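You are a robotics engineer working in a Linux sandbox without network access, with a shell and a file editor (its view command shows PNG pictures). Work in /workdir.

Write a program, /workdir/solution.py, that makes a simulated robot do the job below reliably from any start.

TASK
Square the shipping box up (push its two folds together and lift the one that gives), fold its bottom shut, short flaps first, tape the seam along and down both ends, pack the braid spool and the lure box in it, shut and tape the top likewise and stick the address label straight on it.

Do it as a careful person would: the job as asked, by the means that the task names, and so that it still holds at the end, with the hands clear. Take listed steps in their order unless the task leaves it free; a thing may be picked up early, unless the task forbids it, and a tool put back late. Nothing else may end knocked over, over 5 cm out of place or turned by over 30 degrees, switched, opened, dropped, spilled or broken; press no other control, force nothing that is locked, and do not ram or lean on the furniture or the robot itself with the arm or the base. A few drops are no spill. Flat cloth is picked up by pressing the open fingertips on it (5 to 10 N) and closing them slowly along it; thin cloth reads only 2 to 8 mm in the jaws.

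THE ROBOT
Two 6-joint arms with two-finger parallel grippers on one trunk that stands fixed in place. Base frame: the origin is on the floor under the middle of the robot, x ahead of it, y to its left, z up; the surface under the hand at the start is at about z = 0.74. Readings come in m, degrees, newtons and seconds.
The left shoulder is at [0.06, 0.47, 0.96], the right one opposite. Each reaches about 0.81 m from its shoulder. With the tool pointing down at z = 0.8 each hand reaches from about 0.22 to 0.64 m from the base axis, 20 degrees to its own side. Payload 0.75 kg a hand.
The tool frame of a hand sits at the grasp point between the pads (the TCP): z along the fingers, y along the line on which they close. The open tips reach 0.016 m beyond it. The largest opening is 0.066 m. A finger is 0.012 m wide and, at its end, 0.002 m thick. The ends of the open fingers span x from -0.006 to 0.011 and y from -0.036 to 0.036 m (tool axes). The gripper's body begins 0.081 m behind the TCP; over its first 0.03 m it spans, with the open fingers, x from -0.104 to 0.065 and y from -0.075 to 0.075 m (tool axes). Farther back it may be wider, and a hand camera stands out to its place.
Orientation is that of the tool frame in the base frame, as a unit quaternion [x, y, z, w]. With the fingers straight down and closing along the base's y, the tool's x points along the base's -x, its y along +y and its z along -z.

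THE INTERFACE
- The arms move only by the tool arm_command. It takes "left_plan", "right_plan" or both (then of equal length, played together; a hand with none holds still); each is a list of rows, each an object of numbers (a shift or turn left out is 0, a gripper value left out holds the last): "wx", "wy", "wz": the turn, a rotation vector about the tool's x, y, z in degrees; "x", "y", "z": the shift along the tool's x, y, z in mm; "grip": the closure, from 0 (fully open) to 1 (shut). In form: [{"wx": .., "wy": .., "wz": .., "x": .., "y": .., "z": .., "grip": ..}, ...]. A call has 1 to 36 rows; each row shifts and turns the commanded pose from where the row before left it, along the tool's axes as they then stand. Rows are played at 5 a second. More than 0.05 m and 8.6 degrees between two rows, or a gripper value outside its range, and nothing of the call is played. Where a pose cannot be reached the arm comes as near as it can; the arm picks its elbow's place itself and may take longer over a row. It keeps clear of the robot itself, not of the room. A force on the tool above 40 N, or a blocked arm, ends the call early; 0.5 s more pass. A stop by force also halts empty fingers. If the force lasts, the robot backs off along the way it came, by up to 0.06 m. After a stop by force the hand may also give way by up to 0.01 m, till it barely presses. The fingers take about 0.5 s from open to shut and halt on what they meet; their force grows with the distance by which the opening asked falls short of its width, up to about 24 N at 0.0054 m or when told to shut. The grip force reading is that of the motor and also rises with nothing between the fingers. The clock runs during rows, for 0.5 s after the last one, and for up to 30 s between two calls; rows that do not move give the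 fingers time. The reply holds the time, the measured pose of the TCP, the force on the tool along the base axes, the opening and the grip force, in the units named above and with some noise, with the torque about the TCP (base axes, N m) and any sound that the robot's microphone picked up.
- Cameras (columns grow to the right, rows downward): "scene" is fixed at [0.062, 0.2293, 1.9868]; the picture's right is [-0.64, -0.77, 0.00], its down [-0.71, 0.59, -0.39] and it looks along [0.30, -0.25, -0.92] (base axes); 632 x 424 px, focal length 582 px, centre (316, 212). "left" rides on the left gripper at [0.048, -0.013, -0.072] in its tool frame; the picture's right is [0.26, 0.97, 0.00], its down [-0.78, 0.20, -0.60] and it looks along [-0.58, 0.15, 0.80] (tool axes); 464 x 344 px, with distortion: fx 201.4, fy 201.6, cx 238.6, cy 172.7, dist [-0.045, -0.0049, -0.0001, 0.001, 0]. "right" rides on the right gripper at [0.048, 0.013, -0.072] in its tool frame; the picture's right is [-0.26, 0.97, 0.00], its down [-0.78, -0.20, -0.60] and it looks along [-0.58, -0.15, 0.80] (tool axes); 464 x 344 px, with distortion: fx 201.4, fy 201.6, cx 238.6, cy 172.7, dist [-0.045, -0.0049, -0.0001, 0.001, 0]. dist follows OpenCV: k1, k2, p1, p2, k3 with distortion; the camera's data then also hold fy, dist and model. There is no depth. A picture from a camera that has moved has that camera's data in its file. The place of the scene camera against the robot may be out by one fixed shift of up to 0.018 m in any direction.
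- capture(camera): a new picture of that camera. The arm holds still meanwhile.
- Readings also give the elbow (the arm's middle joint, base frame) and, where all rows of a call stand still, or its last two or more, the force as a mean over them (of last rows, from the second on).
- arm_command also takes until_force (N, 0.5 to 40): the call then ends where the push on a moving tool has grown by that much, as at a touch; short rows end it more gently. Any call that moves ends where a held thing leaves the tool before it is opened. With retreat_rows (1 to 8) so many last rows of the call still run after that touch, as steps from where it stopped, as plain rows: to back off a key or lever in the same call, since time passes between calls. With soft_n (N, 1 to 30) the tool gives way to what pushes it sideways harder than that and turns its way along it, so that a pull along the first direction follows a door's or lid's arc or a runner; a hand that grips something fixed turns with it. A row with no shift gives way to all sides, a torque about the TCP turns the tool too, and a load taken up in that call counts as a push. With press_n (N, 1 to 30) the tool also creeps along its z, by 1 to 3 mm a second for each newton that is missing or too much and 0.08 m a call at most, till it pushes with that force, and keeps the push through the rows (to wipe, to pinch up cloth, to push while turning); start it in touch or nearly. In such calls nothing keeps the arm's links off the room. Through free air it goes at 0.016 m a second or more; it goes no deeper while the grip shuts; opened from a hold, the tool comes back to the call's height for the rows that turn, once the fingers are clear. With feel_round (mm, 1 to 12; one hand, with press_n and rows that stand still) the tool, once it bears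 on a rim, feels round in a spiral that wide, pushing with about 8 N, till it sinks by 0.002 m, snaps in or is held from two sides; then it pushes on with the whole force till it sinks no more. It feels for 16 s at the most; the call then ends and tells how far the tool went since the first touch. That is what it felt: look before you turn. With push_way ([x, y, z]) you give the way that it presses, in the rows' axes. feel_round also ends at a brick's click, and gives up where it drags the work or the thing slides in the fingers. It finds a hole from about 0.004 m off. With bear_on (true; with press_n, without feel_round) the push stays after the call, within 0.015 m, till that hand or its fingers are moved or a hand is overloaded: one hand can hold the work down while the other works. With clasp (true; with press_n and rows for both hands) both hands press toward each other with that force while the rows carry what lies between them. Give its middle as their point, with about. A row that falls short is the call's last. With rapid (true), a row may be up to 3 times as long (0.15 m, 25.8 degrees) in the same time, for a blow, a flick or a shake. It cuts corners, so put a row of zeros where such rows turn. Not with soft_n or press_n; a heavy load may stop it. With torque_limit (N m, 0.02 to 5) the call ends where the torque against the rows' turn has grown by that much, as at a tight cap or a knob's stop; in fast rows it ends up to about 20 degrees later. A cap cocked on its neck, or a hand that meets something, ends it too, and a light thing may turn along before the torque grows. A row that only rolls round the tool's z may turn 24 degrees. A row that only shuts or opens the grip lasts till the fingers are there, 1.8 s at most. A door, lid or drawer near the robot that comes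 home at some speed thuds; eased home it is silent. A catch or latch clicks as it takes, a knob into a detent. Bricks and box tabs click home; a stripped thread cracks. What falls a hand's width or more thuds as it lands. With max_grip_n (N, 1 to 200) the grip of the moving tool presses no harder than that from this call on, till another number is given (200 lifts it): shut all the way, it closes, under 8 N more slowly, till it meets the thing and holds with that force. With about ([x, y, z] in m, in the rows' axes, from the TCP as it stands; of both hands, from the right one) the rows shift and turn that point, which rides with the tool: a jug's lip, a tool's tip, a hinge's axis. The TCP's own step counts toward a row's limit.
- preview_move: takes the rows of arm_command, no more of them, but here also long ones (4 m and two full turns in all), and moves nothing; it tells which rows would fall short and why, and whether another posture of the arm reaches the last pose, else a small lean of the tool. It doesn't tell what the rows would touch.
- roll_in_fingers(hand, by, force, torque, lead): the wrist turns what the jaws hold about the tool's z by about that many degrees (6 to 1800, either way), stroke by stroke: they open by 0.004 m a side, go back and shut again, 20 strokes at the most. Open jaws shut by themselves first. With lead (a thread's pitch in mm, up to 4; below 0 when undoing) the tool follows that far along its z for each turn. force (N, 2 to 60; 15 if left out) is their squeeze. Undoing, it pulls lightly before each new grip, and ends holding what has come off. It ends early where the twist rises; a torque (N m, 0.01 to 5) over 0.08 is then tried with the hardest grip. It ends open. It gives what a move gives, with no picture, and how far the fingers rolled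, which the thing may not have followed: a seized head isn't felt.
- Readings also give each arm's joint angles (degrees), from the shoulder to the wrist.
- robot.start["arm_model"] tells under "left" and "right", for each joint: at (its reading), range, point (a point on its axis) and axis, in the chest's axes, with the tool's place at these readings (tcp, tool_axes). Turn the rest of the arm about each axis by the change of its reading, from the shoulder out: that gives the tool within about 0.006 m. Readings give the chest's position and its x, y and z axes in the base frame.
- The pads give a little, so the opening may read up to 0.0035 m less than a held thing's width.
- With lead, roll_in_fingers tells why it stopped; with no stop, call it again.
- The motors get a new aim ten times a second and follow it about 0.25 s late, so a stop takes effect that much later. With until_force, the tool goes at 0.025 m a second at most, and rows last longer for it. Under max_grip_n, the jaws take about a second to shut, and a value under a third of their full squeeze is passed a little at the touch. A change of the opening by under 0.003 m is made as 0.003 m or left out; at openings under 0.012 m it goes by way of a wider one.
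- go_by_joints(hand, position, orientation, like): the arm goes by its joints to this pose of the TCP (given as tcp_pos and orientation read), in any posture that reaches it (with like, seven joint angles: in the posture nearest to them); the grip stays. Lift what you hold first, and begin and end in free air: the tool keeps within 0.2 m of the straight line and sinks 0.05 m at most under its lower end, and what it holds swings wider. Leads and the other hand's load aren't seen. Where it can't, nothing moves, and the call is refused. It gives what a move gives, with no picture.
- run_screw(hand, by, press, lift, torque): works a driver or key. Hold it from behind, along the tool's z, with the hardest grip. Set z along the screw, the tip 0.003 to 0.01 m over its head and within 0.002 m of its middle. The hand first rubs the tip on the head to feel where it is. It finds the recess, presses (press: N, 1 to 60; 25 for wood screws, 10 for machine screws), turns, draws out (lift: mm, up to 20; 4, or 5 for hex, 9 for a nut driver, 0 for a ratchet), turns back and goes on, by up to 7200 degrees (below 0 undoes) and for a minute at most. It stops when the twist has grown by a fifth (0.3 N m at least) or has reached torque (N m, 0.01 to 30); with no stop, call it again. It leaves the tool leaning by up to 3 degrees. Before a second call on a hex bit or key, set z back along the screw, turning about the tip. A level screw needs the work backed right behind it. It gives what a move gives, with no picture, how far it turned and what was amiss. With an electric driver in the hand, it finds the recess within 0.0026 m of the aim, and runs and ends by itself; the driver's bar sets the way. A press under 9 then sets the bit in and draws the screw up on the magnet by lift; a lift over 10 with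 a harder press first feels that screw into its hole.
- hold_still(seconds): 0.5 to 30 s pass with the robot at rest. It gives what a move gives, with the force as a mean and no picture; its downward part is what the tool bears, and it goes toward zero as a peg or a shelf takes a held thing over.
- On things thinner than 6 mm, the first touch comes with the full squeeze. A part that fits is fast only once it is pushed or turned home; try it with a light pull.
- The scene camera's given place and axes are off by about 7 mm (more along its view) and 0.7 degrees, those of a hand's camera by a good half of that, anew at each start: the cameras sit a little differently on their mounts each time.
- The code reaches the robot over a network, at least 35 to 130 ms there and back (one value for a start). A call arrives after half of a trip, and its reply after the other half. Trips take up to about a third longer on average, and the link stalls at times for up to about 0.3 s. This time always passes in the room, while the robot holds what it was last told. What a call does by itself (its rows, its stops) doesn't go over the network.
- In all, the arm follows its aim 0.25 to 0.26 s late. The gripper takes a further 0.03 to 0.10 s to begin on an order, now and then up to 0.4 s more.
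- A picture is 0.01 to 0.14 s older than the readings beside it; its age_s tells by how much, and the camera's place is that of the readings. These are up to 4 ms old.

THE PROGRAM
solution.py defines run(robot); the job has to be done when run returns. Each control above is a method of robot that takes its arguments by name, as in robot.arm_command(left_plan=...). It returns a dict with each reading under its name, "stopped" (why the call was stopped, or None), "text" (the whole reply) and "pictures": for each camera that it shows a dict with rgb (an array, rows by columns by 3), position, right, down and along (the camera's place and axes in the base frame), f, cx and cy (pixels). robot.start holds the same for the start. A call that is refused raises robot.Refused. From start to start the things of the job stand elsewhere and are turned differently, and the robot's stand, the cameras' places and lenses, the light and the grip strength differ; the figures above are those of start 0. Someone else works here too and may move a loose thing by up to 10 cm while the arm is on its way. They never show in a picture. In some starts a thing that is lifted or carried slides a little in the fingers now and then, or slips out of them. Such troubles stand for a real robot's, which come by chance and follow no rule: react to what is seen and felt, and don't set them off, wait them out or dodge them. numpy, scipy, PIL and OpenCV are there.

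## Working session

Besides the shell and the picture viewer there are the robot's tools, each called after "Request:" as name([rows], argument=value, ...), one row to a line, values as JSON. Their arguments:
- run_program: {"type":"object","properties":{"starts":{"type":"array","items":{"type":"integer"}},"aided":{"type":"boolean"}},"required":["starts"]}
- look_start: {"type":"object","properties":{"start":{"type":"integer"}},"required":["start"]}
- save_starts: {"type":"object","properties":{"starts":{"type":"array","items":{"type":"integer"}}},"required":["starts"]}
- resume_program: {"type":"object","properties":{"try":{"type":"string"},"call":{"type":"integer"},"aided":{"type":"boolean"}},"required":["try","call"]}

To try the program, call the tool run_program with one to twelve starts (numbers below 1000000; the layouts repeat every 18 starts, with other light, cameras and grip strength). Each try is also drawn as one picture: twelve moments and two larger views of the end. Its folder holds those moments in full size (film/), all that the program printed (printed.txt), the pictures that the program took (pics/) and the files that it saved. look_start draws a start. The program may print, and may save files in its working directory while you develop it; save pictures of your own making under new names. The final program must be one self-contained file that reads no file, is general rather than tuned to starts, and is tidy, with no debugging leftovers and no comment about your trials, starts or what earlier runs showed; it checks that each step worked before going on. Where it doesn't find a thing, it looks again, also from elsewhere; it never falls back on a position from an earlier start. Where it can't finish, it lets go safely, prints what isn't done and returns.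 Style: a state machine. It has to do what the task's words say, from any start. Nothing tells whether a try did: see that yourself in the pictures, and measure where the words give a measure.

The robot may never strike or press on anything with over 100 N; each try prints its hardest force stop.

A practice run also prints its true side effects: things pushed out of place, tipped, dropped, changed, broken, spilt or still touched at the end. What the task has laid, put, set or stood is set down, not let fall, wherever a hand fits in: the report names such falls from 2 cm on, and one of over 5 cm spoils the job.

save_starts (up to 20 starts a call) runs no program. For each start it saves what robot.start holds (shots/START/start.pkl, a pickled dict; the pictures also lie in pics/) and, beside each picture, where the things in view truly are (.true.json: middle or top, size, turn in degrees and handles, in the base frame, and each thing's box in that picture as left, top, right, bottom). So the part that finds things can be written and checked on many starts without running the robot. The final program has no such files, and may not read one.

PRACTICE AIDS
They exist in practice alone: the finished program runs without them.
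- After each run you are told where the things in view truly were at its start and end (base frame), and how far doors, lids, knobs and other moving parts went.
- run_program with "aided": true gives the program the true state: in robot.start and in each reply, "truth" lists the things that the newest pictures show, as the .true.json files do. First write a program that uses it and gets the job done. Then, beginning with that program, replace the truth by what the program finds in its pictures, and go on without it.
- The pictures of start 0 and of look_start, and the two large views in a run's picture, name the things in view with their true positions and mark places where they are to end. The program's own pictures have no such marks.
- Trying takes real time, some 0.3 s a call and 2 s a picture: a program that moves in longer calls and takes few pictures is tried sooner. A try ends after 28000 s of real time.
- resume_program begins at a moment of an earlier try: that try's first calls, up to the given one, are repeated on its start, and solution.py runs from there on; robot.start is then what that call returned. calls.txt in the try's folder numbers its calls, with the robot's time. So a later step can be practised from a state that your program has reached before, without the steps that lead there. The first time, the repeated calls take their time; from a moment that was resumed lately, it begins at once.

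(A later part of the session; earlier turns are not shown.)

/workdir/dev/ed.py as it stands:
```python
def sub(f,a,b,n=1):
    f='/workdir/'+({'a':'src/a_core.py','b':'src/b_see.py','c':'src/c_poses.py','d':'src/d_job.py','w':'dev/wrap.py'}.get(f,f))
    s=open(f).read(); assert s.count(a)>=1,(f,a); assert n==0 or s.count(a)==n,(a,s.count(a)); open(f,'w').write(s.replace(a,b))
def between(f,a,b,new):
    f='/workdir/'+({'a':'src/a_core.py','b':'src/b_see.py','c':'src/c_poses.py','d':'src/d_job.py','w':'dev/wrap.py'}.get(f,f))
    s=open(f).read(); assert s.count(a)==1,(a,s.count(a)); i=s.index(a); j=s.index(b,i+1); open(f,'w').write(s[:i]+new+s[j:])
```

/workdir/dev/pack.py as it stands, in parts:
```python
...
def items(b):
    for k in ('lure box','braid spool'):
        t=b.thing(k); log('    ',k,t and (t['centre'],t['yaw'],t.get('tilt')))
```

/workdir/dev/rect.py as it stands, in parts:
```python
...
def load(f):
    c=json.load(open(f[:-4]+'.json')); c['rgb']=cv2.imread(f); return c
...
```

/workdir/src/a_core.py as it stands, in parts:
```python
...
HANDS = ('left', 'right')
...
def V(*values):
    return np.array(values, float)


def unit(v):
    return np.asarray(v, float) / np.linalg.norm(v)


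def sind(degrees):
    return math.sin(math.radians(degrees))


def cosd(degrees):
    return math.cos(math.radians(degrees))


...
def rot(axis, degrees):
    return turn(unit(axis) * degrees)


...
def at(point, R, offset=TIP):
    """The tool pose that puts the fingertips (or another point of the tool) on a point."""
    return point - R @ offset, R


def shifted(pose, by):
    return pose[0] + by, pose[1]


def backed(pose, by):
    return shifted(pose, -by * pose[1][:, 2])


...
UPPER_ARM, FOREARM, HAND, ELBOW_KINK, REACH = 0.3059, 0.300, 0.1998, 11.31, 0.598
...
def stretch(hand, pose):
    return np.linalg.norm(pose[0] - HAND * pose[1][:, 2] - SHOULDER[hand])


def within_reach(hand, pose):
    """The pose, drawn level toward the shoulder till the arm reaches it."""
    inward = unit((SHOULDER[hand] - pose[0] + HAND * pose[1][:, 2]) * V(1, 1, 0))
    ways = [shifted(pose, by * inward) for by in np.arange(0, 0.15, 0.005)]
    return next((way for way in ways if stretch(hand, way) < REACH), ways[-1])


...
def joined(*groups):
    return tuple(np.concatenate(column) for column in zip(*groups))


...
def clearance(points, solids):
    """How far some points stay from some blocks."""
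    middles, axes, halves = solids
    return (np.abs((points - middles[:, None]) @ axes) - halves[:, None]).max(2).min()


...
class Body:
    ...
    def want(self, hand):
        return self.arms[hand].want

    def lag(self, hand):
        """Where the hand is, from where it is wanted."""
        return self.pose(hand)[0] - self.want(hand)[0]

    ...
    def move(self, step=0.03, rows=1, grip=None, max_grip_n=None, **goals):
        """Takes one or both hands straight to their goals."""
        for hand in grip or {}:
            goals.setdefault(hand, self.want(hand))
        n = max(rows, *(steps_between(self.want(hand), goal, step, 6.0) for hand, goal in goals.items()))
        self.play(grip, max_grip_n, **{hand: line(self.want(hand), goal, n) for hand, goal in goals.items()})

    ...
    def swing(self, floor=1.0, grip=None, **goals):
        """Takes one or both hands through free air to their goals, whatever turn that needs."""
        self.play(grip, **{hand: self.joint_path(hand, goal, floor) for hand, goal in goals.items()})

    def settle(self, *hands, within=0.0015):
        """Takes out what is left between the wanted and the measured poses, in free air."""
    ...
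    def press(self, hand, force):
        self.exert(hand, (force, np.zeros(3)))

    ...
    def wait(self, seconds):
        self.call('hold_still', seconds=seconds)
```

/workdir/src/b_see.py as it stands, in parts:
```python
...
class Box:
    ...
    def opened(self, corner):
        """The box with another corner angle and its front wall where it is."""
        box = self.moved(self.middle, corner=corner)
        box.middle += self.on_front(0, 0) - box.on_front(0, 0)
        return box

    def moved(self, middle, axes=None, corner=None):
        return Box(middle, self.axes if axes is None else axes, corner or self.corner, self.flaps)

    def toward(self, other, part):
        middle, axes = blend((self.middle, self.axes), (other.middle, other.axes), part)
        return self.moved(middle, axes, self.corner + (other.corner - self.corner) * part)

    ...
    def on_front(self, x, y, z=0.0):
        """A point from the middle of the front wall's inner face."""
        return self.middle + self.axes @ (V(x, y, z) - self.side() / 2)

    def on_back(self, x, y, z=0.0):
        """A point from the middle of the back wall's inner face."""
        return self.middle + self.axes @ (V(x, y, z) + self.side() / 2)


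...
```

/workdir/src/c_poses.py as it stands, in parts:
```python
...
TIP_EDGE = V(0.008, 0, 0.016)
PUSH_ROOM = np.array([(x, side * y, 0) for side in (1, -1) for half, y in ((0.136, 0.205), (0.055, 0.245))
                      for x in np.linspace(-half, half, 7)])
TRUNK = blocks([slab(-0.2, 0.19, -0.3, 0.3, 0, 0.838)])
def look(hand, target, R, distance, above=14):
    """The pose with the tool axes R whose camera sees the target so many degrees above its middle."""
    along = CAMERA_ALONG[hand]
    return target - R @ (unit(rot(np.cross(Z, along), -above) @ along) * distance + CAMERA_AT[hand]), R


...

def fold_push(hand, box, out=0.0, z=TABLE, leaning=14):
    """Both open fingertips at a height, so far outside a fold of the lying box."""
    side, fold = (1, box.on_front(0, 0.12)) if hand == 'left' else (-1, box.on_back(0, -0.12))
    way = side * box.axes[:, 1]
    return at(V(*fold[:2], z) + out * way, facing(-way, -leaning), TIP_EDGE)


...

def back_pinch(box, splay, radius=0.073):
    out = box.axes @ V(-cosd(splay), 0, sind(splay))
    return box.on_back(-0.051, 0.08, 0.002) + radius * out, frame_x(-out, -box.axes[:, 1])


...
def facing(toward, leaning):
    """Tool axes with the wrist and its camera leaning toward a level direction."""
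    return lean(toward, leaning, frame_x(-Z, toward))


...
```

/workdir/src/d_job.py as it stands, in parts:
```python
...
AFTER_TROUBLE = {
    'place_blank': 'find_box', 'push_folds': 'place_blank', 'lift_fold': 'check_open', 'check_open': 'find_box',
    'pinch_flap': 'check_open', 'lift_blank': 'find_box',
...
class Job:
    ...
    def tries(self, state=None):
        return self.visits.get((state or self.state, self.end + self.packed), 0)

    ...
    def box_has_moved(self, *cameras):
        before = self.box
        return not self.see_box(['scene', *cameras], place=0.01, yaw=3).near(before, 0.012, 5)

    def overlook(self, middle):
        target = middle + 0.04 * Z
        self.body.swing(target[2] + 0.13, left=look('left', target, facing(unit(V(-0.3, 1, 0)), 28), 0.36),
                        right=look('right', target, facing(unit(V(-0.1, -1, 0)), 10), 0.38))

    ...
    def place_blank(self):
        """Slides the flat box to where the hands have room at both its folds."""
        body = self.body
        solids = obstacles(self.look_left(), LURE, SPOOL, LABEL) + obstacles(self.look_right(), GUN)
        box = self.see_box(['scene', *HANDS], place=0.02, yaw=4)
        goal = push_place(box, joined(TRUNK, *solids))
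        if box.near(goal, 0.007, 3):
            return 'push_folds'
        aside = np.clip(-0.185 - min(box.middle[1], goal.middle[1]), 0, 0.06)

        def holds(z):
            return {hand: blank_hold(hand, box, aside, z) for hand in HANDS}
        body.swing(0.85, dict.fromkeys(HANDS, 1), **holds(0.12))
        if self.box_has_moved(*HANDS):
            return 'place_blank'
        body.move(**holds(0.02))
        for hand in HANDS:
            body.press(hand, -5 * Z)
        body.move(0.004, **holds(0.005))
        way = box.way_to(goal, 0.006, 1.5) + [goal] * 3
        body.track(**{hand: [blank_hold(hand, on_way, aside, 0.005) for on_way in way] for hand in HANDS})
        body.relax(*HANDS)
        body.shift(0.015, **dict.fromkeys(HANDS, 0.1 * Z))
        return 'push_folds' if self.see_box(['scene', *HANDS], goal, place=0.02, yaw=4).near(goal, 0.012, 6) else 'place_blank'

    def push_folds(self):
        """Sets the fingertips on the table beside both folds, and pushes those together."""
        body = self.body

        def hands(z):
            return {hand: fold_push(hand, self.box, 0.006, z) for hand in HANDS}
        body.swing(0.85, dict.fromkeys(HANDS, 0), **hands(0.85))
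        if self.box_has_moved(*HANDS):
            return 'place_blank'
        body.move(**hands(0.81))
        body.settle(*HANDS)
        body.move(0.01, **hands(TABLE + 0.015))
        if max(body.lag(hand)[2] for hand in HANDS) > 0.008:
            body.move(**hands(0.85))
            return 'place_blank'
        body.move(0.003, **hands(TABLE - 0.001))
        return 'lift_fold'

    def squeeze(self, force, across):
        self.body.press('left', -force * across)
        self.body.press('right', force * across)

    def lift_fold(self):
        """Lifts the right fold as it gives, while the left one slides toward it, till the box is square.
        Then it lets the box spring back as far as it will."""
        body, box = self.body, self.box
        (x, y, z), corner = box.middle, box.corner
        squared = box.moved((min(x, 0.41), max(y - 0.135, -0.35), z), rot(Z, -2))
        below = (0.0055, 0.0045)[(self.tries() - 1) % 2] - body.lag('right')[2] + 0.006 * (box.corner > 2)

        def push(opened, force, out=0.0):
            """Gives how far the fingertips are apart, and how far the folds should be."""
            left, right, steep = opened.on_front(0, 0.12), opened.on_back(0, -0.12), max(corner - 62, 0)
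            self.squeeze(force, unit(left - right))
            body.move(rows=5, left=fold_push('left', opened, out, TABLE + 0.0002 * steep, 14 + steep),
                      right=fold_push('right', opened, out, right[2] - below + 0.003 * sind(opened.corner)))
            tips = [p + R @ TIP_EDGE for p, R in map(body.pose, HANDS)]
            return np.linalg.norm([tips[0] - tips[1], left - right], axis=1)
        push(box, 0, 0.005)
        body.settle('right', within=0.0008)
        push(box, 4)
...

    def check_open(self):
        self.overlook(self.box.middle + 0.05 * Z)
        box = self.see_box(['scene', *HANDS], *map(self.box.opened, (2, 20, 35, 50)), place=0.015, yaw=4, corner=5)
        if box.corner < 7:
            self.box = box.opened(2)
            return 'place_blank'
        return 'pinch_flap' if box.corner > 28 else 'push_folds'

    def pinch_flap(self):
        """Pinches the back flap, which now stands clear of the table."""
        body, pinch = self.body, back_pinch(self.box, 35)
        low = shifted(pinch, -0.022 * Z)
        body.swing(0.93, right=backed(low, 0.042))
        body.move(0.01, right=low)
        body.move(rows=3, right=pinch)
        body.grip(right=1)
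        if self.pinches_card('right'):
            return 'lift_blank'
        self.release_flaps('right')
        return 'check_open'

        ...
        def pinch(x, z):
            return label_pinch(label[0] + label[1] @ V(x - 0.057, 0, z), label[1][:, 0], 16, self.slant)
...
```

```bash
cd /workdir && dev/P2 109 0 lift_fold 50 | cut -c1-150; ls runs/109_start0/pics | head -80 | tr '\n' ' '; cat dev/v.py
```

```text
== lift_fold
#127|l 440 41 761 e -4 -7 7 F -8 7 8  |r 449 -398 761 e -3 -3 -2 F 1 0 -4  || 456 -171 747 yaw 91 c2 
#128|r 457 -394 765 e 4 1 2 F 0 -1 -3 
#129|r 452 -395 762 e -1 0 0 F 6 1 -3 
#130|l 443 39 761 e -2 -5 8 F -9 16 8  |r 451 -391 762 e -2 -1 -1 F 3 -7 -3  || 461 -173 747 yaw 92 c2 
#131|l 419 7 765 e -26 -36 12 F -4 6 5  |r 443 -365 763 e -9 25 0 F 4 -2 -4  || 466 -144 747 yaw 97 c2 
#132|l 417 3 766 e -27 -40 12 F -3 3 3  |r 440 -353 776 e -12 36 1 F 6 0 -4  || 467 -141 747 yaw 98 c2 
#133|l 416 2 766 e -27 -39 12 F -7 9 4  |r 438 -354 792 e -14 34 -1 F 2 1 -4  || 467 -141 747 yaw 98 c2 
#134|l 417 1 766 e -26 -36 12 F -8 9 5  |r 439 -355 811 e -11 32 0 F 5 2 -4 
#135|l 419 -1 766 e -23 -33 13 F -7 8 4  |r 437 -355 826 e -11 31 -1 F 2 1 -3  || 467 -142 747 yaw 98 c2 
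#136|l 419 -6 766 e -22 -32 13 F -7 9 3  |r 433 -356 841 e -12 29 -3 F -1 -1 -5 
#137|l 420 -11 766 e -19 -29 13 F -6 10 3  |r 432 -356 857 e -11 27 -2 F -0 0 -5  || 467 -142 747 yaw 98 c2 
#138|l 421 -17 767 e -16 -26 13 F -6 10 4  |r 430 -357 871 e -9 24 -1 F -0 0 -4  || 467 -143 747 yaw 98 c2 
#139|l 418 -28 767 e -18 -27 13 F -7 11 3  |r 429 -358 884 e -7 20 -1 F 1 -0 -4  || 468 -146 747 yaw 99 c2 
#140|l 414 -39 767 e -20 -28 14 F -7 11 2  |r 425 -355 895 e -7 20 -1 F 1 -2 -4  || 467 -148 747 yaw 99 c2 
#141|l 409 -53 768 e -22 -30 14 F -8 12 2  |r 422 -352 906 e -6 20 -1 F 2 -0 -3  || 468 -148 747 yaw 99 c2 
#142|l 406 -64 767 e -22 -29 14 F 7 -8 2  |r 419 -349 913 e -5 20 -2 F 3 -1 -2  || 467 -152 747 yaw 99 c2 
#143|l 405 -74 767 e -21 -26 14 F 7 -9 -0  |r 414 -347 920 e -6 18 -1 F 8 0 -0  || 468 -160 747 yaw 100 c2 
#144|l 406 -83 768 e -17 -23 15 F 5 -6 -2  |r 410 -347 924 e -6 15 -2 F 7 1 -1  || 470 -164 747 yaw 100 c2 
#145|l 407 -91 767 e -13 -18 14 F 3 -5 0  |r 407 -346 927 e -5 12 -2 F 7 2 -1  || 470 -166 747 yaw 100 c2 
#146|l 408 -99 765 e -10 -13 13 F -6 8 8  |r 404 -344 929 e -4 10 -1 F 7 0 -1  || 470 -170 747 yaw 100 c2 
#147 t272
#148|l 408 -99 765 e -9 -13 13 F -4 0 7  |r 407 -375 929 e -1 2 0 F 6 3 -1 
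#149|l 408 -99 765 e -9 -13 13 F -3 -1 8  |r 405 -397 924 e -2 1 0 F 6 1 -0 
#150|l 408 -99 765 e -9 -13 13 F -2 -1 7  |r 406 -418 919 e 0 2 2 F 2 1 3 
#151|l 408 -99 765 e -9 -13 13 F -2 -0 6  |r 405 -438 907 e 0 1 0 F 1 1 2 
#152|l 408 -99 765 e -9 -13 13 F -2 -1 6  |r 404 -457 895 e 0 1 1 F 1 1 3 
#153|l 409 -99 765 e -9 -13 13 F 2 -5 8  |r 403 -473 880 e -1 1 1 F 0 1 2 
#154|l 413 -89 765 e -5 -10 13 F 6 -10 1  |r 403 -493 866 e -1 2 1 F -0 1 2  || 473 -162 747 yaw 99 c2 
#155|l 420 -56 829 e 1 2 -6 F 7 -8 -3  |r 402 -503 955 e -2 -1 0 F 0 -1 -3  || 475 -155 747 yaw 99 c2 
== check_open
#156|l 343 -96 1024 e 17 -2 -45 F -1 3 -3  |r 399 -453 1078 e 27 -25 -67 F 0 -1 -4  LIMl -6
#157|l 326 -91 1048 e -1 2 -21 F -0 0 -4  |r 373 -428 1146 e 0 -1 1 F 1 -1 -1 
   TROUBLE in check_open
== recover
#161|l 295 -30 1163 e 0 -3 -3 F -0 -1 -4  |r 374 -432 1247 e 2 1 1 F -7 0 -8  LIMl -1 LIMr -0 || 475 -155 747 yaw 99 c2 
#162|l 295 -29 1167 e 0 1 4 F -2 3 -6  LIMl 0
#163|r 375 -432 1247 e 1 0 -1 F -6 1 -8  LIMr -1
== find_box
#164|l 318 -77 1078 e 0 2 -21 F -4 9 -4  |r 363 -411 1174 e 1 -1 1 F 6 -0 5  LIMl -1 LIMr 2 || 475 -155 747 yaw 99 c2 
#168|l 302 422 1051 e 2 2 1 F 4 -2 2  |r 301 -521 1080 e 1 -1 0 F 5 -1 3  LIMl -1 || 
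== place_blank
#169|l 360 243 1016 e -1 0 -2 F -5 4 -2  || 475 -155 747 yaw 99 c2 
#172|r 501 -472 1030 e 1 -2 0 F -7 -0 -3  || 475 -155 747 yaw 99 c2 
      seen 467 -155 747 yaw 98 c2  ERR -7 -1 0 [-0.1 -0.  -0.4] c0
#178|l 414 -71 880 e -2 -2 2 F -5 9 0 w0.0 g19 |r 479 -323 901 e 10 -18 16 F 2 -0 2 w0.0 g18 || 475 -155 747 yaw 99 c2 
#179|l 414 -71 880 e -2 -2 2 F -6 9 1 w0.0 g18 |r 471 -305 885 e 2 1 0 F 1 -0 3 w0.0 g18
      seen 468 -155 747 yaw 98 c2  ERR -7 0 0 [-0.1 -0.  -0.2] c0
#183|l 413 -69 780 e -3 -1 3 F -2 2 2 w0.0 g19 |r 470 -305 787 e 1 0 2 F 1 1 3 w0.0 g18 || 475 -155 747 yaw 99 c2 
#184|l 414 -70 769 e -2 -2 7 F -8 11 15 w0.0 g18 |r 468 -306 772 e -2 -1 2 F -3 -3 13 w0.0 g18
000_left.json 000_left.png 000_right.json 000_right.png 000_scene.json 000_scene.png 004_scene.json 004_scene.png 006_left.json 006_left.png 010_left.json 010_left.png 012_left.json 012_left.png 015_left.json 015_left.png 018_left.json 018_left.png 020_left.json 020_left.png 023_left.json 023_left.png 026_left.json 026_left.png 031_right.json 031_right.png 033_right.json 033_right.png 036_right.json 036_right.png 040_right.json 040_right.png 043_right.json 043_right.png 046_right.json 046_right.png 050_right.json 050_right.png 052_right.json 052_right.png 055_scene.json 055_scene.png 060_left.json 060_left.png 061_scene.json 061_scene.png 064_right.json 064_right.png 065_scene.json 065_scene.png 066_scene.json 066_scene.png 067_left.json 067_left.png 068_right.json 068_right.png 072_scene.json 072_scene.png 073_left.json 073_left.png 074_right.json 074_right.png 083_scene.json 083_scene.png 084_left.json 084_left.png 085_right.json 085_right.png 087_scene.json 087_scene.png 088_left.json 088_left.png 089_right.json 089_right.png 097_left.json 097_left.png 098_scene.json 098_scene.png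 100_right.json 100_right.png from src import *
# v.py try start n n n [b] [c3] [s1.0]
a=sys.argv[3:]; o={x[0]:x[1:] for x in a if x[0].isalpha()}; N=numbers(*sys.argv[1:3]); ns=[]
for x in a:
    if x[0]=='-': ns+=N[int(x):]
    elif ':' in x: lo,hi=map(int,x.split(':')); ns+=[n for n in N if lo<=n<=hi]
    elif x[0].isdigit(): ns.append(int(x))
ims=[]
for n in ns:
    p=load(*sys.argv[1:3],n); b=truth_box(p) if 'b' in o else None; s=float(o.get('s',1))*(0.78 if p.camera=='scene' else 1)
    if 'k' in o and p.camera[0] not in o['k']: continue
    ims.append(overlay(p,b and b.shape(),b and b.values(),s,f'{n} {p.camera}'))
sheet(ims,int(o.get('c',3)))
```

View /workdir/runs/109_start0/film.png

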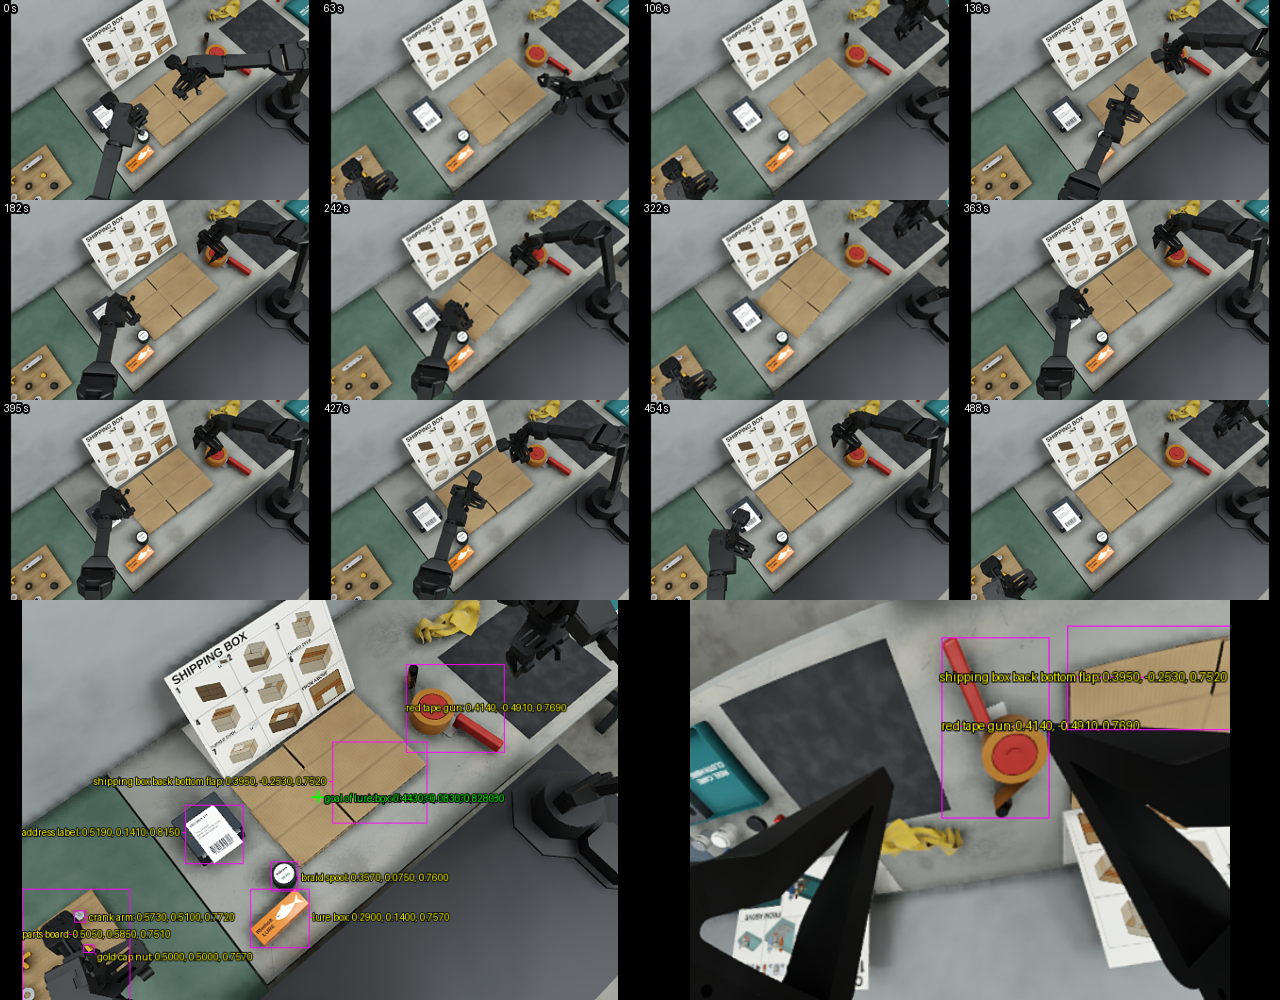

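```bash
cd /workdir && dev/P2 109 1 lift_fold 52 | cut -c1-140
```

```text
== lift_fold
#77|l 426 119 756 e 0 1 2 F -8 5 6  |r 366 -322 761 e -1 0 -2 F 2 -0 -5 
#78|r 365 -322 761 e -2 -1 -1 F 1 -0 -4 
#79|r 368 -320 764 e 1 2 1 F -1 1 -4 
#80|l 429 115 756 e 4 2 2 F -4 12 6  |r 370 -317 764 e 3 0 2 F -3 -10 -0  || 396 -100 747 yaw 83 c2 
#81|l 429 114 756 e 4 1 2 F -3 20 7  |r 370 -317 764 e 2 -1 1 F -5 -18 1  || 396 -101 747 yaw 83 c2 
#82|l 429 114 756 e 4 2 2 F -3 24 6  |r 367 -317 772 e -1 -1 -3 F -2 -16 -6  || 396 -101 751 yaw 83 c5 
#83|l 429 112 756 e 4 2 3 F -4 22 7  |r 368 -317 791 e 0 -1 -1 F -4 -17 -4  || 396 -102 760 yaw 83 c11 
#84|l 429 110 756 e 5 4 2 F -4 24 6  |r 371 -313 811 e 1 2 0 F -3 -16 -2  || 397 -101 770 yaw 83 c18 
#85|l 429 105 756 e 5 4 2 F -4 23 4  |r 373 -312 828 e 1 2 1 F -3 -14 -0  || 398 -102 779 yaw 83 c24 
#86|l 428 100 756 e 5 5 2 F -6 26 6  |r 375 -308 846 e 2 4 3 F -2 -15 2  || 398 -104 788 yaw 83 c32 
#87|l 426 91 756 e 5 4 3 F -6 25 6  |r 377 -307 862 e 1 4 4 F -3 -14 3  || 398 -107 797 yaw 83 c38 
#88|l 425 82 756 e 5 3 2 F -5 20 5  |r 379 -303 877 e 1 5 5 F -2 -12 3  || 398 -110 804 yaw 83 c45 
#89|l 422 71 756 e 4 2 3 F -6 20 3  |r 382 -301 891 e 1 5 5 F -3 -10 5  || 398 -114 811 yaw 84 c52 
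#90|l 420 59 756 e 3 0 3 F -6 18 3  |r 383 -298 902 e 0 5 5 F 0 -6 4  || 397 -119 817 yaw 84 c58 
#91|l 416 45 756 e 1 -2 3 F -7 15 3  |r 385 -295 911 e -1 6 5 F 0 -6 2  || 397 -124 822 yaw 84 c65 
#92|l 412 30 757 e -1 -5 3 F 3 2 2  |r 387 -290 920 e -1 7 5 F -3 -5 1  || 395 -130 826 yaw 85 c73 
#93|l 412 21 756 e 1 -3 2 F 5 -2 1  |r 388 -289 926 e -2 5 4 F -4 -4 -0  || 397 -135 829 yaw 86 up 0.01 c76 
#94|l 410 9 757 e 2 -2 4 F 1 1 2  |r 391 -287 930 e -1 3 4 F -6 -4 -1  || 398 -141 830 yaw 87 c81 
#95|l 410 -3 757 e 3 -1 4 F 4 -1 7  |r 393 -287 930 e -1 0 1 F -6 -5 -1  || 398 -147 830 yaw 87 c86 
#96|l 406 -15 754 e 1 0 1 F 0 1 2  |r 395 -285 931 e 0 -1 1 F -4 -4 -1  || 398 -153 830 yaw 87 c91 
#97|| 399 -153 829 yaw 87 c92 
#98|l 406 -15 754 e 2 0 2 F -0 0 2  |r 394 -305 929 e -1 1 1 F 6 3 0  || 399 -163 829 yaw 88 c85 
#99|l 406 -15 754 e 2 0 1 F 0 0 2  |r 393 -325 925 e -1 2 1 F 7 2 0  || 399 -173 826 yaw 88 c78 
#100|l 406 -15 754 e 2 0 2 F 1 -2 3  |r 393 -346 918 e 0 2 1 F 6 2 -0  || 399 -183 823 yaw 88 c70 
#101|l 406 -15 754 e 2 0 2 F 0 -0 3  |r 394 -367 910 e 1 1 4 F 2 1 2  || 398 -193 819 yaw 88 c62 
#102|l 406 -15 754 e 2 0 2 F -0 0 2  |r 393 -387 896 e 1 0 2 F 0 -0 4  || 398 -203 813 yaw 88 c54 
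#103|l 406 -15 754 e 2 0 2 F -1 1 5  |r 393 -404 881 e 2 0 2 F 1 -0 6  || 398 -211 806 yaw 88 up 0.01 c47 
#104|l 405 -10 753 e 0 -3 1 F 6 -8 -2  |r 392 -422 866 e 1 1 0 F 0 -0 3  || 398 -212 802 yaw 89 up 0.02 c43 [1 0 0 ?]
#105|l 406 15 829 e 1 2 -5 F 6 -4 -4  |r 390 -431 956 e 1 0 1 F 0 0 -4 
== check_open
#106|l 334 -38 1041 e 15 -5 -35 F 8 -10 3  |r 385 -378 1077 e 25 -22 -68 F 0 -1 -4 
#107|l 321 -32 1072 e 1 2 -4 F 1 1 -5  |r 359 -357 1145 e -1 -1 0 F -0 -0 -3 
      seen 400 -212 803 yaw 88 c44  ERR 2 -1 1 [-0.1  1.1 -0.4] c1
== pinch_flap
#111|r 255 -187 909 e -1 2 0 F 1 1 3  || 398 -212 802 yaw 89 up 0.02 c43 [1 0 0 0]
#112|r 288 -190 884 e -2 1 -1 F -2 -4 3  || 419 -202 794 yaw 92 c36 [1 0 1 0]
#113|r 289 -188 907 e -1 2 0 F -1 -1 -4 
#114|r 289 -187 909 e -1 3 2 F -0 0 -3 w0.0 g21
#115|r 289 -188 909 e -1 2 2 F -0 -2 -2 w40.0 g0
#116|r 243 -188 938 e -2 2 0 F 0 -1 -4 w40.0 g0
== check_open
#117|l 323 -28 1079 e 1 0 -3 F 0 -1 -3  |r 361 -351 1151 e -1 0 0 F -1 2 -4 w40.0 g0 || 419 -201 794 yaw 92 c36 [1 0 1 0]
      seen 420 -202 796 yaw 92 c37  ERR 1 -1 2 [-0.  -0.  -0.2] c1
== pinch_flap
#121|r 272 -190 893 e -2 4 0 F -1 0 2 w40.0 g0 || 419 -202 794 yaw 92 c36 [1 0 1 0]
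#122|r 307 -189 869 e -2 4 0 F -2 -5 4 w40.0 g0 || 423 -198 792 yaw 92 c34 [1 0 1 0]
#123|r 308 -189 891 e 0 3 0 F 0 -1 -4 w40.0 g0
#124|r 308 -189 892 e 0 4 1 F -0 0 -5 w0.0 g22
#125|r 308 -189 892 e 0 4 1 F -1 2 -4 w40.0 g0
#126|r 262 -192 922 e -1 2 0 F 2 6 -3 w40.0 g0
== check_open
```

```bash
cd /workdir && for s in 1 2 3 4 5 6 8 9 11 13 16; do echo -n "$s: "; dev/P2 109 $s lift_fold 60 | grep -o "|| .*" | head -1 | tr '\n' ' '; dev/P2 109 $s check_open 6 | grep "seen" | head -1; done; sed -n '/^REGION/,$p' src/b_see.py | head -60
```

```text
1: || 396 -100 747 yaw 83 c2        seen 400 -212 803 yaw 88 c44  ERR 2 -1 1 [-0.1  1.1 -0.4] c1
2: || 401 -159 747 yaw 92 c2        seen 414 -275 792 yaw 88 c34  ERR 10 5 1 [ 0.  -0.   0.2] c1
3: || 401 -216 747 yaw 91 c2        seen 400 -333 794 yaw 88 c36  ERR -2 -3 1 [ 0.1 -0.  -0.5] c0
4: || 407 -186 747 yaw 88 c2        seen 404 -303 800 yaw 88 c41  ERR -7 -3 1 [-0.   0.  -0.4] c1
5: || 406 -251 747 yaw 99 c2        seen 404 -309 776 yaw 92 c22  ERR -1 -5 1 [-0.1 -0.  -0.4] c1
6: || 404 -199 747 yaw 96 c2        seen 413 -312 796 yaw 88 c38  ERR -1 2 1 [ 0.1 -0.   0.4] c1
8: || 406 -220 747 yaw 99 c2        seen 413 -332 798 yaw 88 c40  ERR 0 2 1 [-0.1  0.  -0. ] c0
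9: || 409 -84 747 yaw 97 c2        seen 401 -205 793 yaw 89 c35  ERR -7 0 1 [ 0.1 -0.   0.4] c1
11: || 451 -209 747 yaw 88 c2        seen 426 -282 779 yaw 88 c24  ERR 0 3 2 [-0.1  0.   0.7] c1
13: || 408 -198 747 yaw 101 c2        seen 406 -319 794 yaw 88 c36  ERR -3 -2 2 [-0.   0.  -0.4] c1
16: || 438 -135 747 yaw 94 c2        seen 413 -246 804 yaw 89 c45  ERR 1 0 1 [ 0.   0.6 -0.6] c1
REGION = {GUN: (V(0.43, -0.49, 0.769), 0.22, 50), LURE: (V(0.38, 0.16, TABLE), 0.25, 90),
          SPOOL: (V(0.38, 0.16, TABLE), 0.25, 0), LABEL: (V(0.57, 0.15, 0.815), 0.2, 40)}
BULK = {GUN: [block for _, slabs, _ in GUN.parts for block in slabs], LURE: LURE.parts[0][1],
        SPOOL: [slab(-0.028, 0.028, -0.028, 0.028, 0, 0.04)],
        LABEL: [slab(-0.057, 0, -0.038, 0.038, -0.03, 0), slab(-0.034, 0.085, -0.06, 0.06, -0.075, 0)]}


def obstacles(pictures, *things):
    """Groups of blocks round those of the things that the pictures show."""
    found = {thing: thing.find(pictures, *REGION[thing]) for thing in things}
    return [blocks(BULK[thing], *pose) for thing, (pose, share) in found.items() if share > 0.4]


FLAT = np.eye(3)
STANDING = np.column_stack([-Z, X, -Y])
FRONT, FAR, BACK, NEAR = range(4)


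class Box:
    """The shipping box: the middle of its walls, its axes, its corner angle and its flaps' angles.

    The first four flaps are those of the end that is worked on. Its x runs from that end to the
    other, its y along the front wall, its z toward the back wall.
    """

    def __init__(self, middle, axes, corner=90.0, flaps=np.zeros(8)):
        self.middle, self.axes, self.corner, self.flaps = np.array(middle, float), axes, corner, np.array(flaps, float)

    def values(self):
        return np.r_[self.middle, 0, 0, 0, self.corner, self.flaps]

    def changed(self, x):
        box = Box(x[:3], turn((x[4], x[5], 0)) @ rot(Z, x[3]) @ self.axes, x[6], x[7:15])
        box.middle[2] += self.axes[2] @ (box.side() - self.side()) / 2
        return box

    def opened(self, corner):
        """The box with another corner angle and its front wall where it is."""
        box = self.moved(self.middle, corner=corner)
        box.middle += self.on_front(0, 0) - box.on_front(0, 0)
        return box

    def moved(self, middle, axes=None, corner=None):
        return Box(middle, self.axes if axes is None else axes, corner or self.corner, self.flaps)

    def toward(self, other, part):
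        middle, axes = blend((self.middle, self.axes), (other.middle, other.axes), part)
        return self.moved(middle, axes, self.corner + (other.corner - self.corner) * part)

    def way_to(self, other, shift=0.012, angle=3.0):
        n = max(steps_between((self.middle, self.axes), (other.middle, other.axes), shift, angle),
                math.ceil(abs(other.corner - self.corner) / angle))
        return [self.toward(other, k / n) for k in range(1, n + 1)]

    def near(self, other, shift, angle):
        return steps_between((self.middle, self.axes), (other.middle, other.axes), shift, angle) == 1

    def shape(self):
        return Shape('card', lambda x: self.changed(x).panels())
```

```bash
cd /workdir && ls -t dev | head -12; grep -l "push_place" dev/*.py /tmp/*.py 2>/dev/null; python3 -c "
import pickle; L=pickle.load(open('dev/lay.pkl','rb')); print(type(L)); k=list(L)[0]; print(k, str(L[k] if isinstance(L,dict) else '')[:900])"
```

```text
once.py
P2
lay.pkl
push.py
Q
ct.py
fw.py
hg.py
pk.py
wh.py
tp.py
wrap.py
<class 'dict'>
0 {'shipping box': {'name': 'shipping box', 'centre': [0.4, -0.09, 0.742], 'size': [0.24, 0.101, 0.004], 'yaw': -90.0, 'tilt': 0, 'foot_top_z': [0.74, 0.743]}, 'braid spool': {'name': 'braid spool', 'centre': [0.358, 0.067, 0.76], 'size': [0.056, 0.056, 0.04], 'yaw': -87.0, 'tilt': 0, 'foot_top_z': [0.74, 0.78]}, 'lure box': {'name': 'lure box', 'centre': [0.29, 0.14, 0.757], 'size': [0.13, 0.045, 0.035], 'yaw': -87.0, 'tilt': 0, 'foot_top_z': [0.74, 0.775]}, 'address label': {'name': 'address label', 'centre': [0.52, 0.14, 0.815], 'size': [0.076, 0.114, 0.0], 'yaw': -90.0, 'tilt': 0, 'foot_top_z': [0.814, 0.816]}, 'red tape gun': {'name': 'red tape gun', 'centre': [0.414, -0.491, 0.769], 'size': [0.307, 0.125, 0.058], 'yaw': 10.0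, 'tilt': 0, 'foot_top_z': [0.74, 0.798], 'handles': [[0.325, -0.524, 0.769]]}, 'label feeder': {'name': 'label feeder', 'centre': [0.546, 0.14, 0.777], 'size': [
```

```bash
cd /workdir && dev/P2 109 5 lift_fold 42 | cut -c1-130 | sed -n '1,18p;26,42p'
```

```text
== lift_fold
#78|l 373 -36 757 e 2 0 3 F -1 3 3  |r 437 -473 760 e 0 1 -1 F 5 -2 -5 
#79|r 436 -474 761 e -1 0 0 F 4 0 -3 
#80|r 437 -475 761 e 0 -1 0 F 6 -0 -3 
#81|l 377 -39 757 e 5 1 3 F 0 8 3  |r 437 -471 761 e 0 -2 0 F 5 -10 -3  || 406 -251 747 yaw 99 c2 
#82|l 378 -40 757 e 6 0 4 F -6 23 8  |r 435 -472 762 e -1 -3 1 F 1 -18 -3  || 405 -252 747 yaw 99 c2 
#83|l 378 -42 757 e 6 -1 4 F -1 16 5  |r 435 -472 774 e 0 -4 1 F 6 -18 -3  || 405 -253 753 yaw 99 c6 
#84|l 377 -43 757 e 4 -1 3 F -11 29 6  |r 435 -470 793 e 0 -3 1 F 8 -18 -2  || 404 -253 762 yaw 99 c12 
#85|l 378 -45 757 e 4 0 3 F -13 31 8  |r 433 -467 811 e 0 -2 2 F 6 -17 -0  || 403 -252 771 yaw 99 c19 
#86|l 380 -48 757 e 5 0 3 F -11 32 6  |r 431 -464 828 e 0 -1 2 F 8 -16 2  || 404 -252 779 yaw 99 c25 
#87|l 381 -52 757 e 4 1 3 F -10 28 6  |r 428 -459 846 e 0 1 4 F 7 -15 5  || 403 -251 788 yaw 98 c32 
#88|l 384 -57 757 e 5 0 3 F -7 26 4  |r 425 -455 861 e 0 1 4 F 5 -13 5  || 403 -252 796 yaw 97 c38 
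#89|l 387 -64 757 e 5 -1 3 F -10 29 4  |r 421 -450 876 e -1 1 5 F 6 -12 8  || 403 -253 803 yaw 97 c45 
#90|l 390 -70 757 e 5 0 4 F -10 26 4  |r 417 -444 887 e -1 2 4 F 4 -10 6  || 402 -253 809 yaw 96 c50 
#91|l 393 -79 759 e 5 -1 6 F -9 24 2  |r 414 -438 899 e -1 2 4 F 5 -8 7  LIMl 0 || 402 -255 817 yaw 95 c58 
#92|l 397 -91 797 e 5 -5 43 F 5 -0 -5  |r 411 -429 910 e -1 4 5 F 6 -5 6  LIMl -7 || 402 -257 840 yaw 94 up 0.01 c74 
#93|l 403 -105 804 e 8 -11 50 F 6 -5 -1  |r 409 -427 916 e 0 0 3 F 4 -5 4  LIMl -6 || 403 -263 848 yaw 92 up 0.01 c81 
#94|l 403 -103 799 e 8 -9 46 F -1 1 -4  |r 410 -451 904 e 1 -5 1 F 1 -3 5  LIMl -4 || 404 -274 839 yaw 92 c71 
== check_open
#102|l 345 -95 991 e 24 19 -48 F 4 -7 2  |r 402 -474 1041 e 36 -27 -72 F -0 0 -3  LIMl -10
#103|l 321 -110 1013 e 0 4 -27 F 1 -2 -3  |r 367 -448 1115 e 1 -1 1 F 1 0 -2 
      seen 404 -309 776 yaw 92 c22  ERR -1 -5 1 [-0.1 -0.  -0.4] c1
== push_folds
#107|l 380 -71 837 e -6 8 -24 F -0 2 1  |r 414 -526 863 e 0 0 -1 F 0 2 2  LIMl -2 || 406 -305 775 yaw 93 c21 [1 0 0 1]
      seen 405 -309 776 yaw 92 c22  ERR 0 -4 1 [-0.1 -0.  -0.5] c1
#111|l 384 -77 810 e -12 16 -13 F 0 -1 0  |r 416 -527 823 e 1 -1 0 F 1 -0 3  LIMl -5
#112|l 385 -76 810 e -11 17 -13 F -3 3 -0  |r 414 -527 823 e 0 -1 -1 F 4 -2 -3  LIMl -5
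#113|l 385 -75 807 e -12 18 -17 F 5 -8 -1  LIMl -5
#114|l 393 -85 807 e -3 7 39 F 2 -3 -0  |r 428 -522 805 e 14 3 36 F -1 1 4  LIMl -5 || 406 -304 774 yaw 93 c21 [1 0 0 1]
    !! stopped in row 6 (right hand): the force on the tool passed its limit at 43 N (the readings are from after the stop); the c
   TROUBLE in push_folds
== recover
#115|l 374 -55 970 e -1 -2 14 F -2 1 -3  |r 428 -530 958 e 2 -1 4 F -0 1 -4  LIMl -1
#116|l 375 -55 972 e 1 -1 2 F -2 2 -4  LIMl 0
#117|r 428 -531 958 e 0 -1 0 F -1 0 -3 
```

```bash
cd /workdir && python3 - <<'E'
import sys; sys.path.insert(0,'dev')
from ed import *
between('c','def fold_push(','def back_pinch(','''def fold_push(hand, box, out=0.0, up=0.0, least=14):
    """Both open fingertips so far outside a fold of the lying box, and so far up from just under it.
    The hand leans out by the least angle given, or as far as the arm needs to reach there."""
    side, fold = (1, box.on_front(0, 0.12, -0.004)) if hand == 'left' else (-1, box.on_back(0, -0.12, -0.01))
    way = side * box.axes[:, 1]
    for leaning in np.linspace(least, 42, 15):
        pose = at(fold + out * way + (up + 0.0002 * (leaning - 14)) * Z, facing(-way, -leaning), TIP_EDGE)
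        if stretch(hand, pose) < REACH - 0.008:
            break
    return pose


def pushed(box):
    """Where the lying box's front wall slides to while the folds are pushed together."""
    x, y, z = box.middle
    return box.moved((min(x, 0.41), min(max(y - 0.135, -0.35), y), z), rot(Z, -2))


def push_place(box, solids, enough):
    """The flat box at the nearest place where it and the hands at its folds have room."""
    def footprint(one):
        return one.middle + PUSH_ROOM @ one.axes.T

    def room(goal):
        hands = [fold_push(hand, goal, 0.025) for hand in HANDS] + [fold_push('left', pushed(goal), 0.008, least=42)]
        points = np.vstack([footprint(goal), *map(hand_points, hands)])
        free = min(clearance(points, solids), farthest + enough - footprint(goal)[:, 0].max(), enough)
        upright = -fold_push('left', goal)[1][2, 2]
        return 1000 * free + 100 * upright - 60 * np.linalg.norm(footprint(goal) - footprint(box), axis=1).max()
    farthest = max(0.6, footprint(box)[:, 0].max())
    return max((box.moved((x, box.middle[1] + aside, box.middle[2]), rot(Z, yaw)) for x in np.linspace(0.4, 0.48, 9)
                for aside in np.linspace(-0.1, 0.1, 41) for yaw in range(-8, 9, 4)), key=room)


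''')
between('d','    def push_folds(self):','    def check_open(self):','''    def push_folds(self):
        """Sets the fingertips down beside both folds, and pushes those together."""
        body = self.body

        def hands(up):
            return {hand: fold_push(hand, self.box, 0.006, up) for hand in HANDS}
        body.swing(self.box.middle[2] + 0.1, dict.fromkeys(HANDS, 0), **hands(0.11))
        if self.box_has_moved(*HANDS):
            return 'check_open'
        body.move(**hands(0.07))
        body.settle(*HANDS)
        for up in (0.05, 0.03, 0.012):
            body.move(0.008, **hands(up))
            if max(np.linalg.norm(body.lag(hand)) for hand in HANDS) > 0.008:
                body.move(**hands(0.11))
                return 'check_open'
        body.move(0.003, **hands(-0.001))
        return 'lift_fold'

    def squeeze(self, force, across):
        self.body.press('left', -force * across)
        self.body.press('right', force * across)

    def lift_fold(self):
        """Lifts the right fold as it gives, while the left one slides toward it, till the box is square.
        Then it lets the box spring back as far as it will."""
        body, box = self.body, self.box
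        up = 0 if box.corner > 2 else (0.0045, 0.0055)[(self.tries() - 1) % 2] + body.lag('right')[2]
        place, corner, more = box, box.corner, 0.0

        def push(opened, force, out=0.0):
            """Gives how far the fingertips are apart, and how far the folds should be."""
            apart = opened.on_front(0, 0.12) - opened.on_back(0, -0.12)
            self.squeeze(force, unit(apart))
            body.move(rows=5, left=fold_push('left', opened, out, 0, max(corner - 48, 14)),
                      right=fold_push('right', opened, out, up + 0.003 * sind(opened.corner)))
            tips = [p + R @ TIP_EDGE for p, R in map(body.pose, HANDS)]
            return np.linalg.norm([tips[0] - tips[1], apart], axis=1)
        push(box, 0, 0.005)
        body.settle('right', within=0.0008)
        push(box, 4)
        shut = push(box, 9)
        for corner in np.linspace(box.corner + 4, 90, 15 * (shut[0] > shut[1] - 0.02)):
            place = box.toward(pushed(box), 1 - cosd(corner) / cosd(box.corner))
            gave, due = shut - push(place.opened(corner), np.interp(corner, (30, 90), (10, 2.5)) + more)
            more = np.clip(more + 70 * (due - gave), -2, 2)
            if not 0.5 * due - 0.0025 < gave < due + 0.03:
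                break
        if corner == 90:
            body.wait(5)
        rest = max(box.corner, corner - 45)
        for part in np.linspace(0, 1, 7)[1:]:
            push(place.opened(corner + part * (rest - corner)), 1 - part)
        self.box = place.opened(max(box.corner, rest - 6))
        push(self.box, 0, 0.008)
        body.move(0.015, **{hand: shifted(backed(body.want(hand), 0.03), 0.06 * Z) for hand in HANDS})
        return 'check_open'

''')
sub('d',"goal = push_place(box, joined(TRUNK, *solids))","goal = push_place(box, joined(TRUNK, *solids), 0.008 + 0.004 * self.tries())")
sub('d',"""left=look('left', target, facing(unit(V(-0.3, 1, 0)), 28), 0.36),
""","""left=within_reach('left', look('left', target, facing(unit(V(-0.3, 1, 0)), 28), 0.36)),
""")
sub('d',"low = shifted(pinch, -0.022 * Z)","low = shifted(pinch, -np.clip(pinch[0][2] - 0.848, 0.022, 0.034) * Z)")
sub('d',"'push_folds': 'place_blank'","'push_folds': 'check_open'")
E
sed -n '/def side/,/def panels/p' src/b_see.py; cat dev/src.py | head -20; python3 -c "
import pickle; L=pickle.load(open('dev/lay.pkl','rb'))
for k,d in L.items(): print(k,[ (n[:5],d[n]['centre'][:2],d[n]['yaw']) for n in d if n in ('shipping box','red tape gun')])"
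```

```text
    def side(self):
        """From the front wall to the back wall, in the box's axes."""
        return 0.17 * V(0, -cosd(self.corner), sind(self.corner))

    def panels(self):
import glob,pickle,time,sys,json
exec(''.join(open(f).read() for f in sorted(glob.glob('/workdir/src/[a-z]_*.py'))))
np.set_printoptions(suppress=True,linewidth=200)
class Fake:
    """replays one reading and picture"""
    def __init__(s,rd): s.start=rd
    def capture(s,camera): return dict(s.rd,text='',pictures={camera:s.pic})
def replay(data,body=None,eyes=None):
    f=Fake(data[0][2]); body=body or Body(f); body.robot=f; eyes=eyes or Eyes(body); pics=[]
    for cam,p,rd,*_ in data: f.rd,f.pic=rd,p; pics+=eyes.take(cam)
    return body,eyes,pics
def show(pic,shape,x,name,scale=1,reach=3):
    im=cv2.resize(np.clip(pic.rgb[...,::-1],0,255).astype('u1'),None,fx=scale,fy=scale)
    ids,pl,uv,n=shape.outline(pic,x); hit,ok=pic.edges(shape.colour,uv,n,reach); ok=ok&(np.linalg.norm(hit-uv,axis=1)<1.5)
    for a,o in zip(uv,ok): cv2.circle(im,tuple(int(v) for v in (a+.5)*scale),1+(scale>1),(0,255,0) if o else (0,0,255),-1)
    cv2.imwrite(name,im)
def load(t,s,n):
    d=glob.glob(f'/workdir/runs/{int(t):03d}_start{s}')[0]; cam,rgb,f,c,pose,tool,screens,truth=pickle.load(open(f'{d}/p{int(n):04d}.pkl','rb'))
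    p=object.__new__(Picture); p.camera,p.rgb,p.f,p.centre,p.pose,p.tool,p.screens,p.truth,p.maps=cam,rgb.astype('f4'),f,c,pose,tool,screens,truth,{}
    p.size=V(rgb.shape[1],rgb.shape[0]); return p
0 [('shipp', [0.4, -0.09], -90.0), ('red t', [0.414, -0.491], 10.0)]
16 [('red t', [0.524, -0.423], 3.0), ('shipp', [0.463, -0.074], -73.0)]
4 [('shipp', [0.45, -0.09], -90.0), ('red t', [0.464, -0.491], 10.0)]
1 [('shipp', [0.384, -0.011], -107.0), ('red t', [0.45, -0.395], 24.0)]
6 [('shipp', [0.329, -0.102], -75.0), ('red t', [0.428, -0.533], -1.0)]
17 [('shipp', [0.447, -0.12], -83.0), ('red t', [0.545, -0.488], 20.0)]
5 [('shipp', [0.385, -0.166], -77.0), ('red t', [0.414, -0.545], 7.0)]
2 [('shipp', [0.4, -0.09], -90.0), ('red t', [0.414, -0.491], 10.0)]
3 [('red t', [0.414, -0.541], 10.0), ('shipp', [0.4, -0.14], -90.0)]
10 [('shipp', [0.379, -0.121], -81.0), ('red t', [0.485, -0.496], 11.0)]
12 [('shipp', [0.401, -0.121], -77.0), ('red t', [0.611, -0.518], 11.0)]
13 [('red t', [0.441, -0.52], 15.0), ('shipp', [0.459, -0.132], -84.0)]
8 [('shipp', [0.45, -0.14], -90.0), ('red t', [0.464, -0.541], 10.0)]
9 [('shipp', [0.342, -0.052], -74.0), ('red t', [0.417, -0.408], 4.0)]
7 [('shipp', [0.4, -0.09], -90.0), ('red t', [0.414, -0.491], 10.0)]
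11 [('red t', [0.464, -0.541], 10.0), ('shipp', [0.45, -0.14], -90.0)]
14 [('shipp', [0.38, -0.106], -88.0), ('red t', [0.506, -0.536], -13.0)]
15 [('shipp', [0.433, -0.047], -99.0), ('red t', [0.455, -0.421], -5.0)]
```

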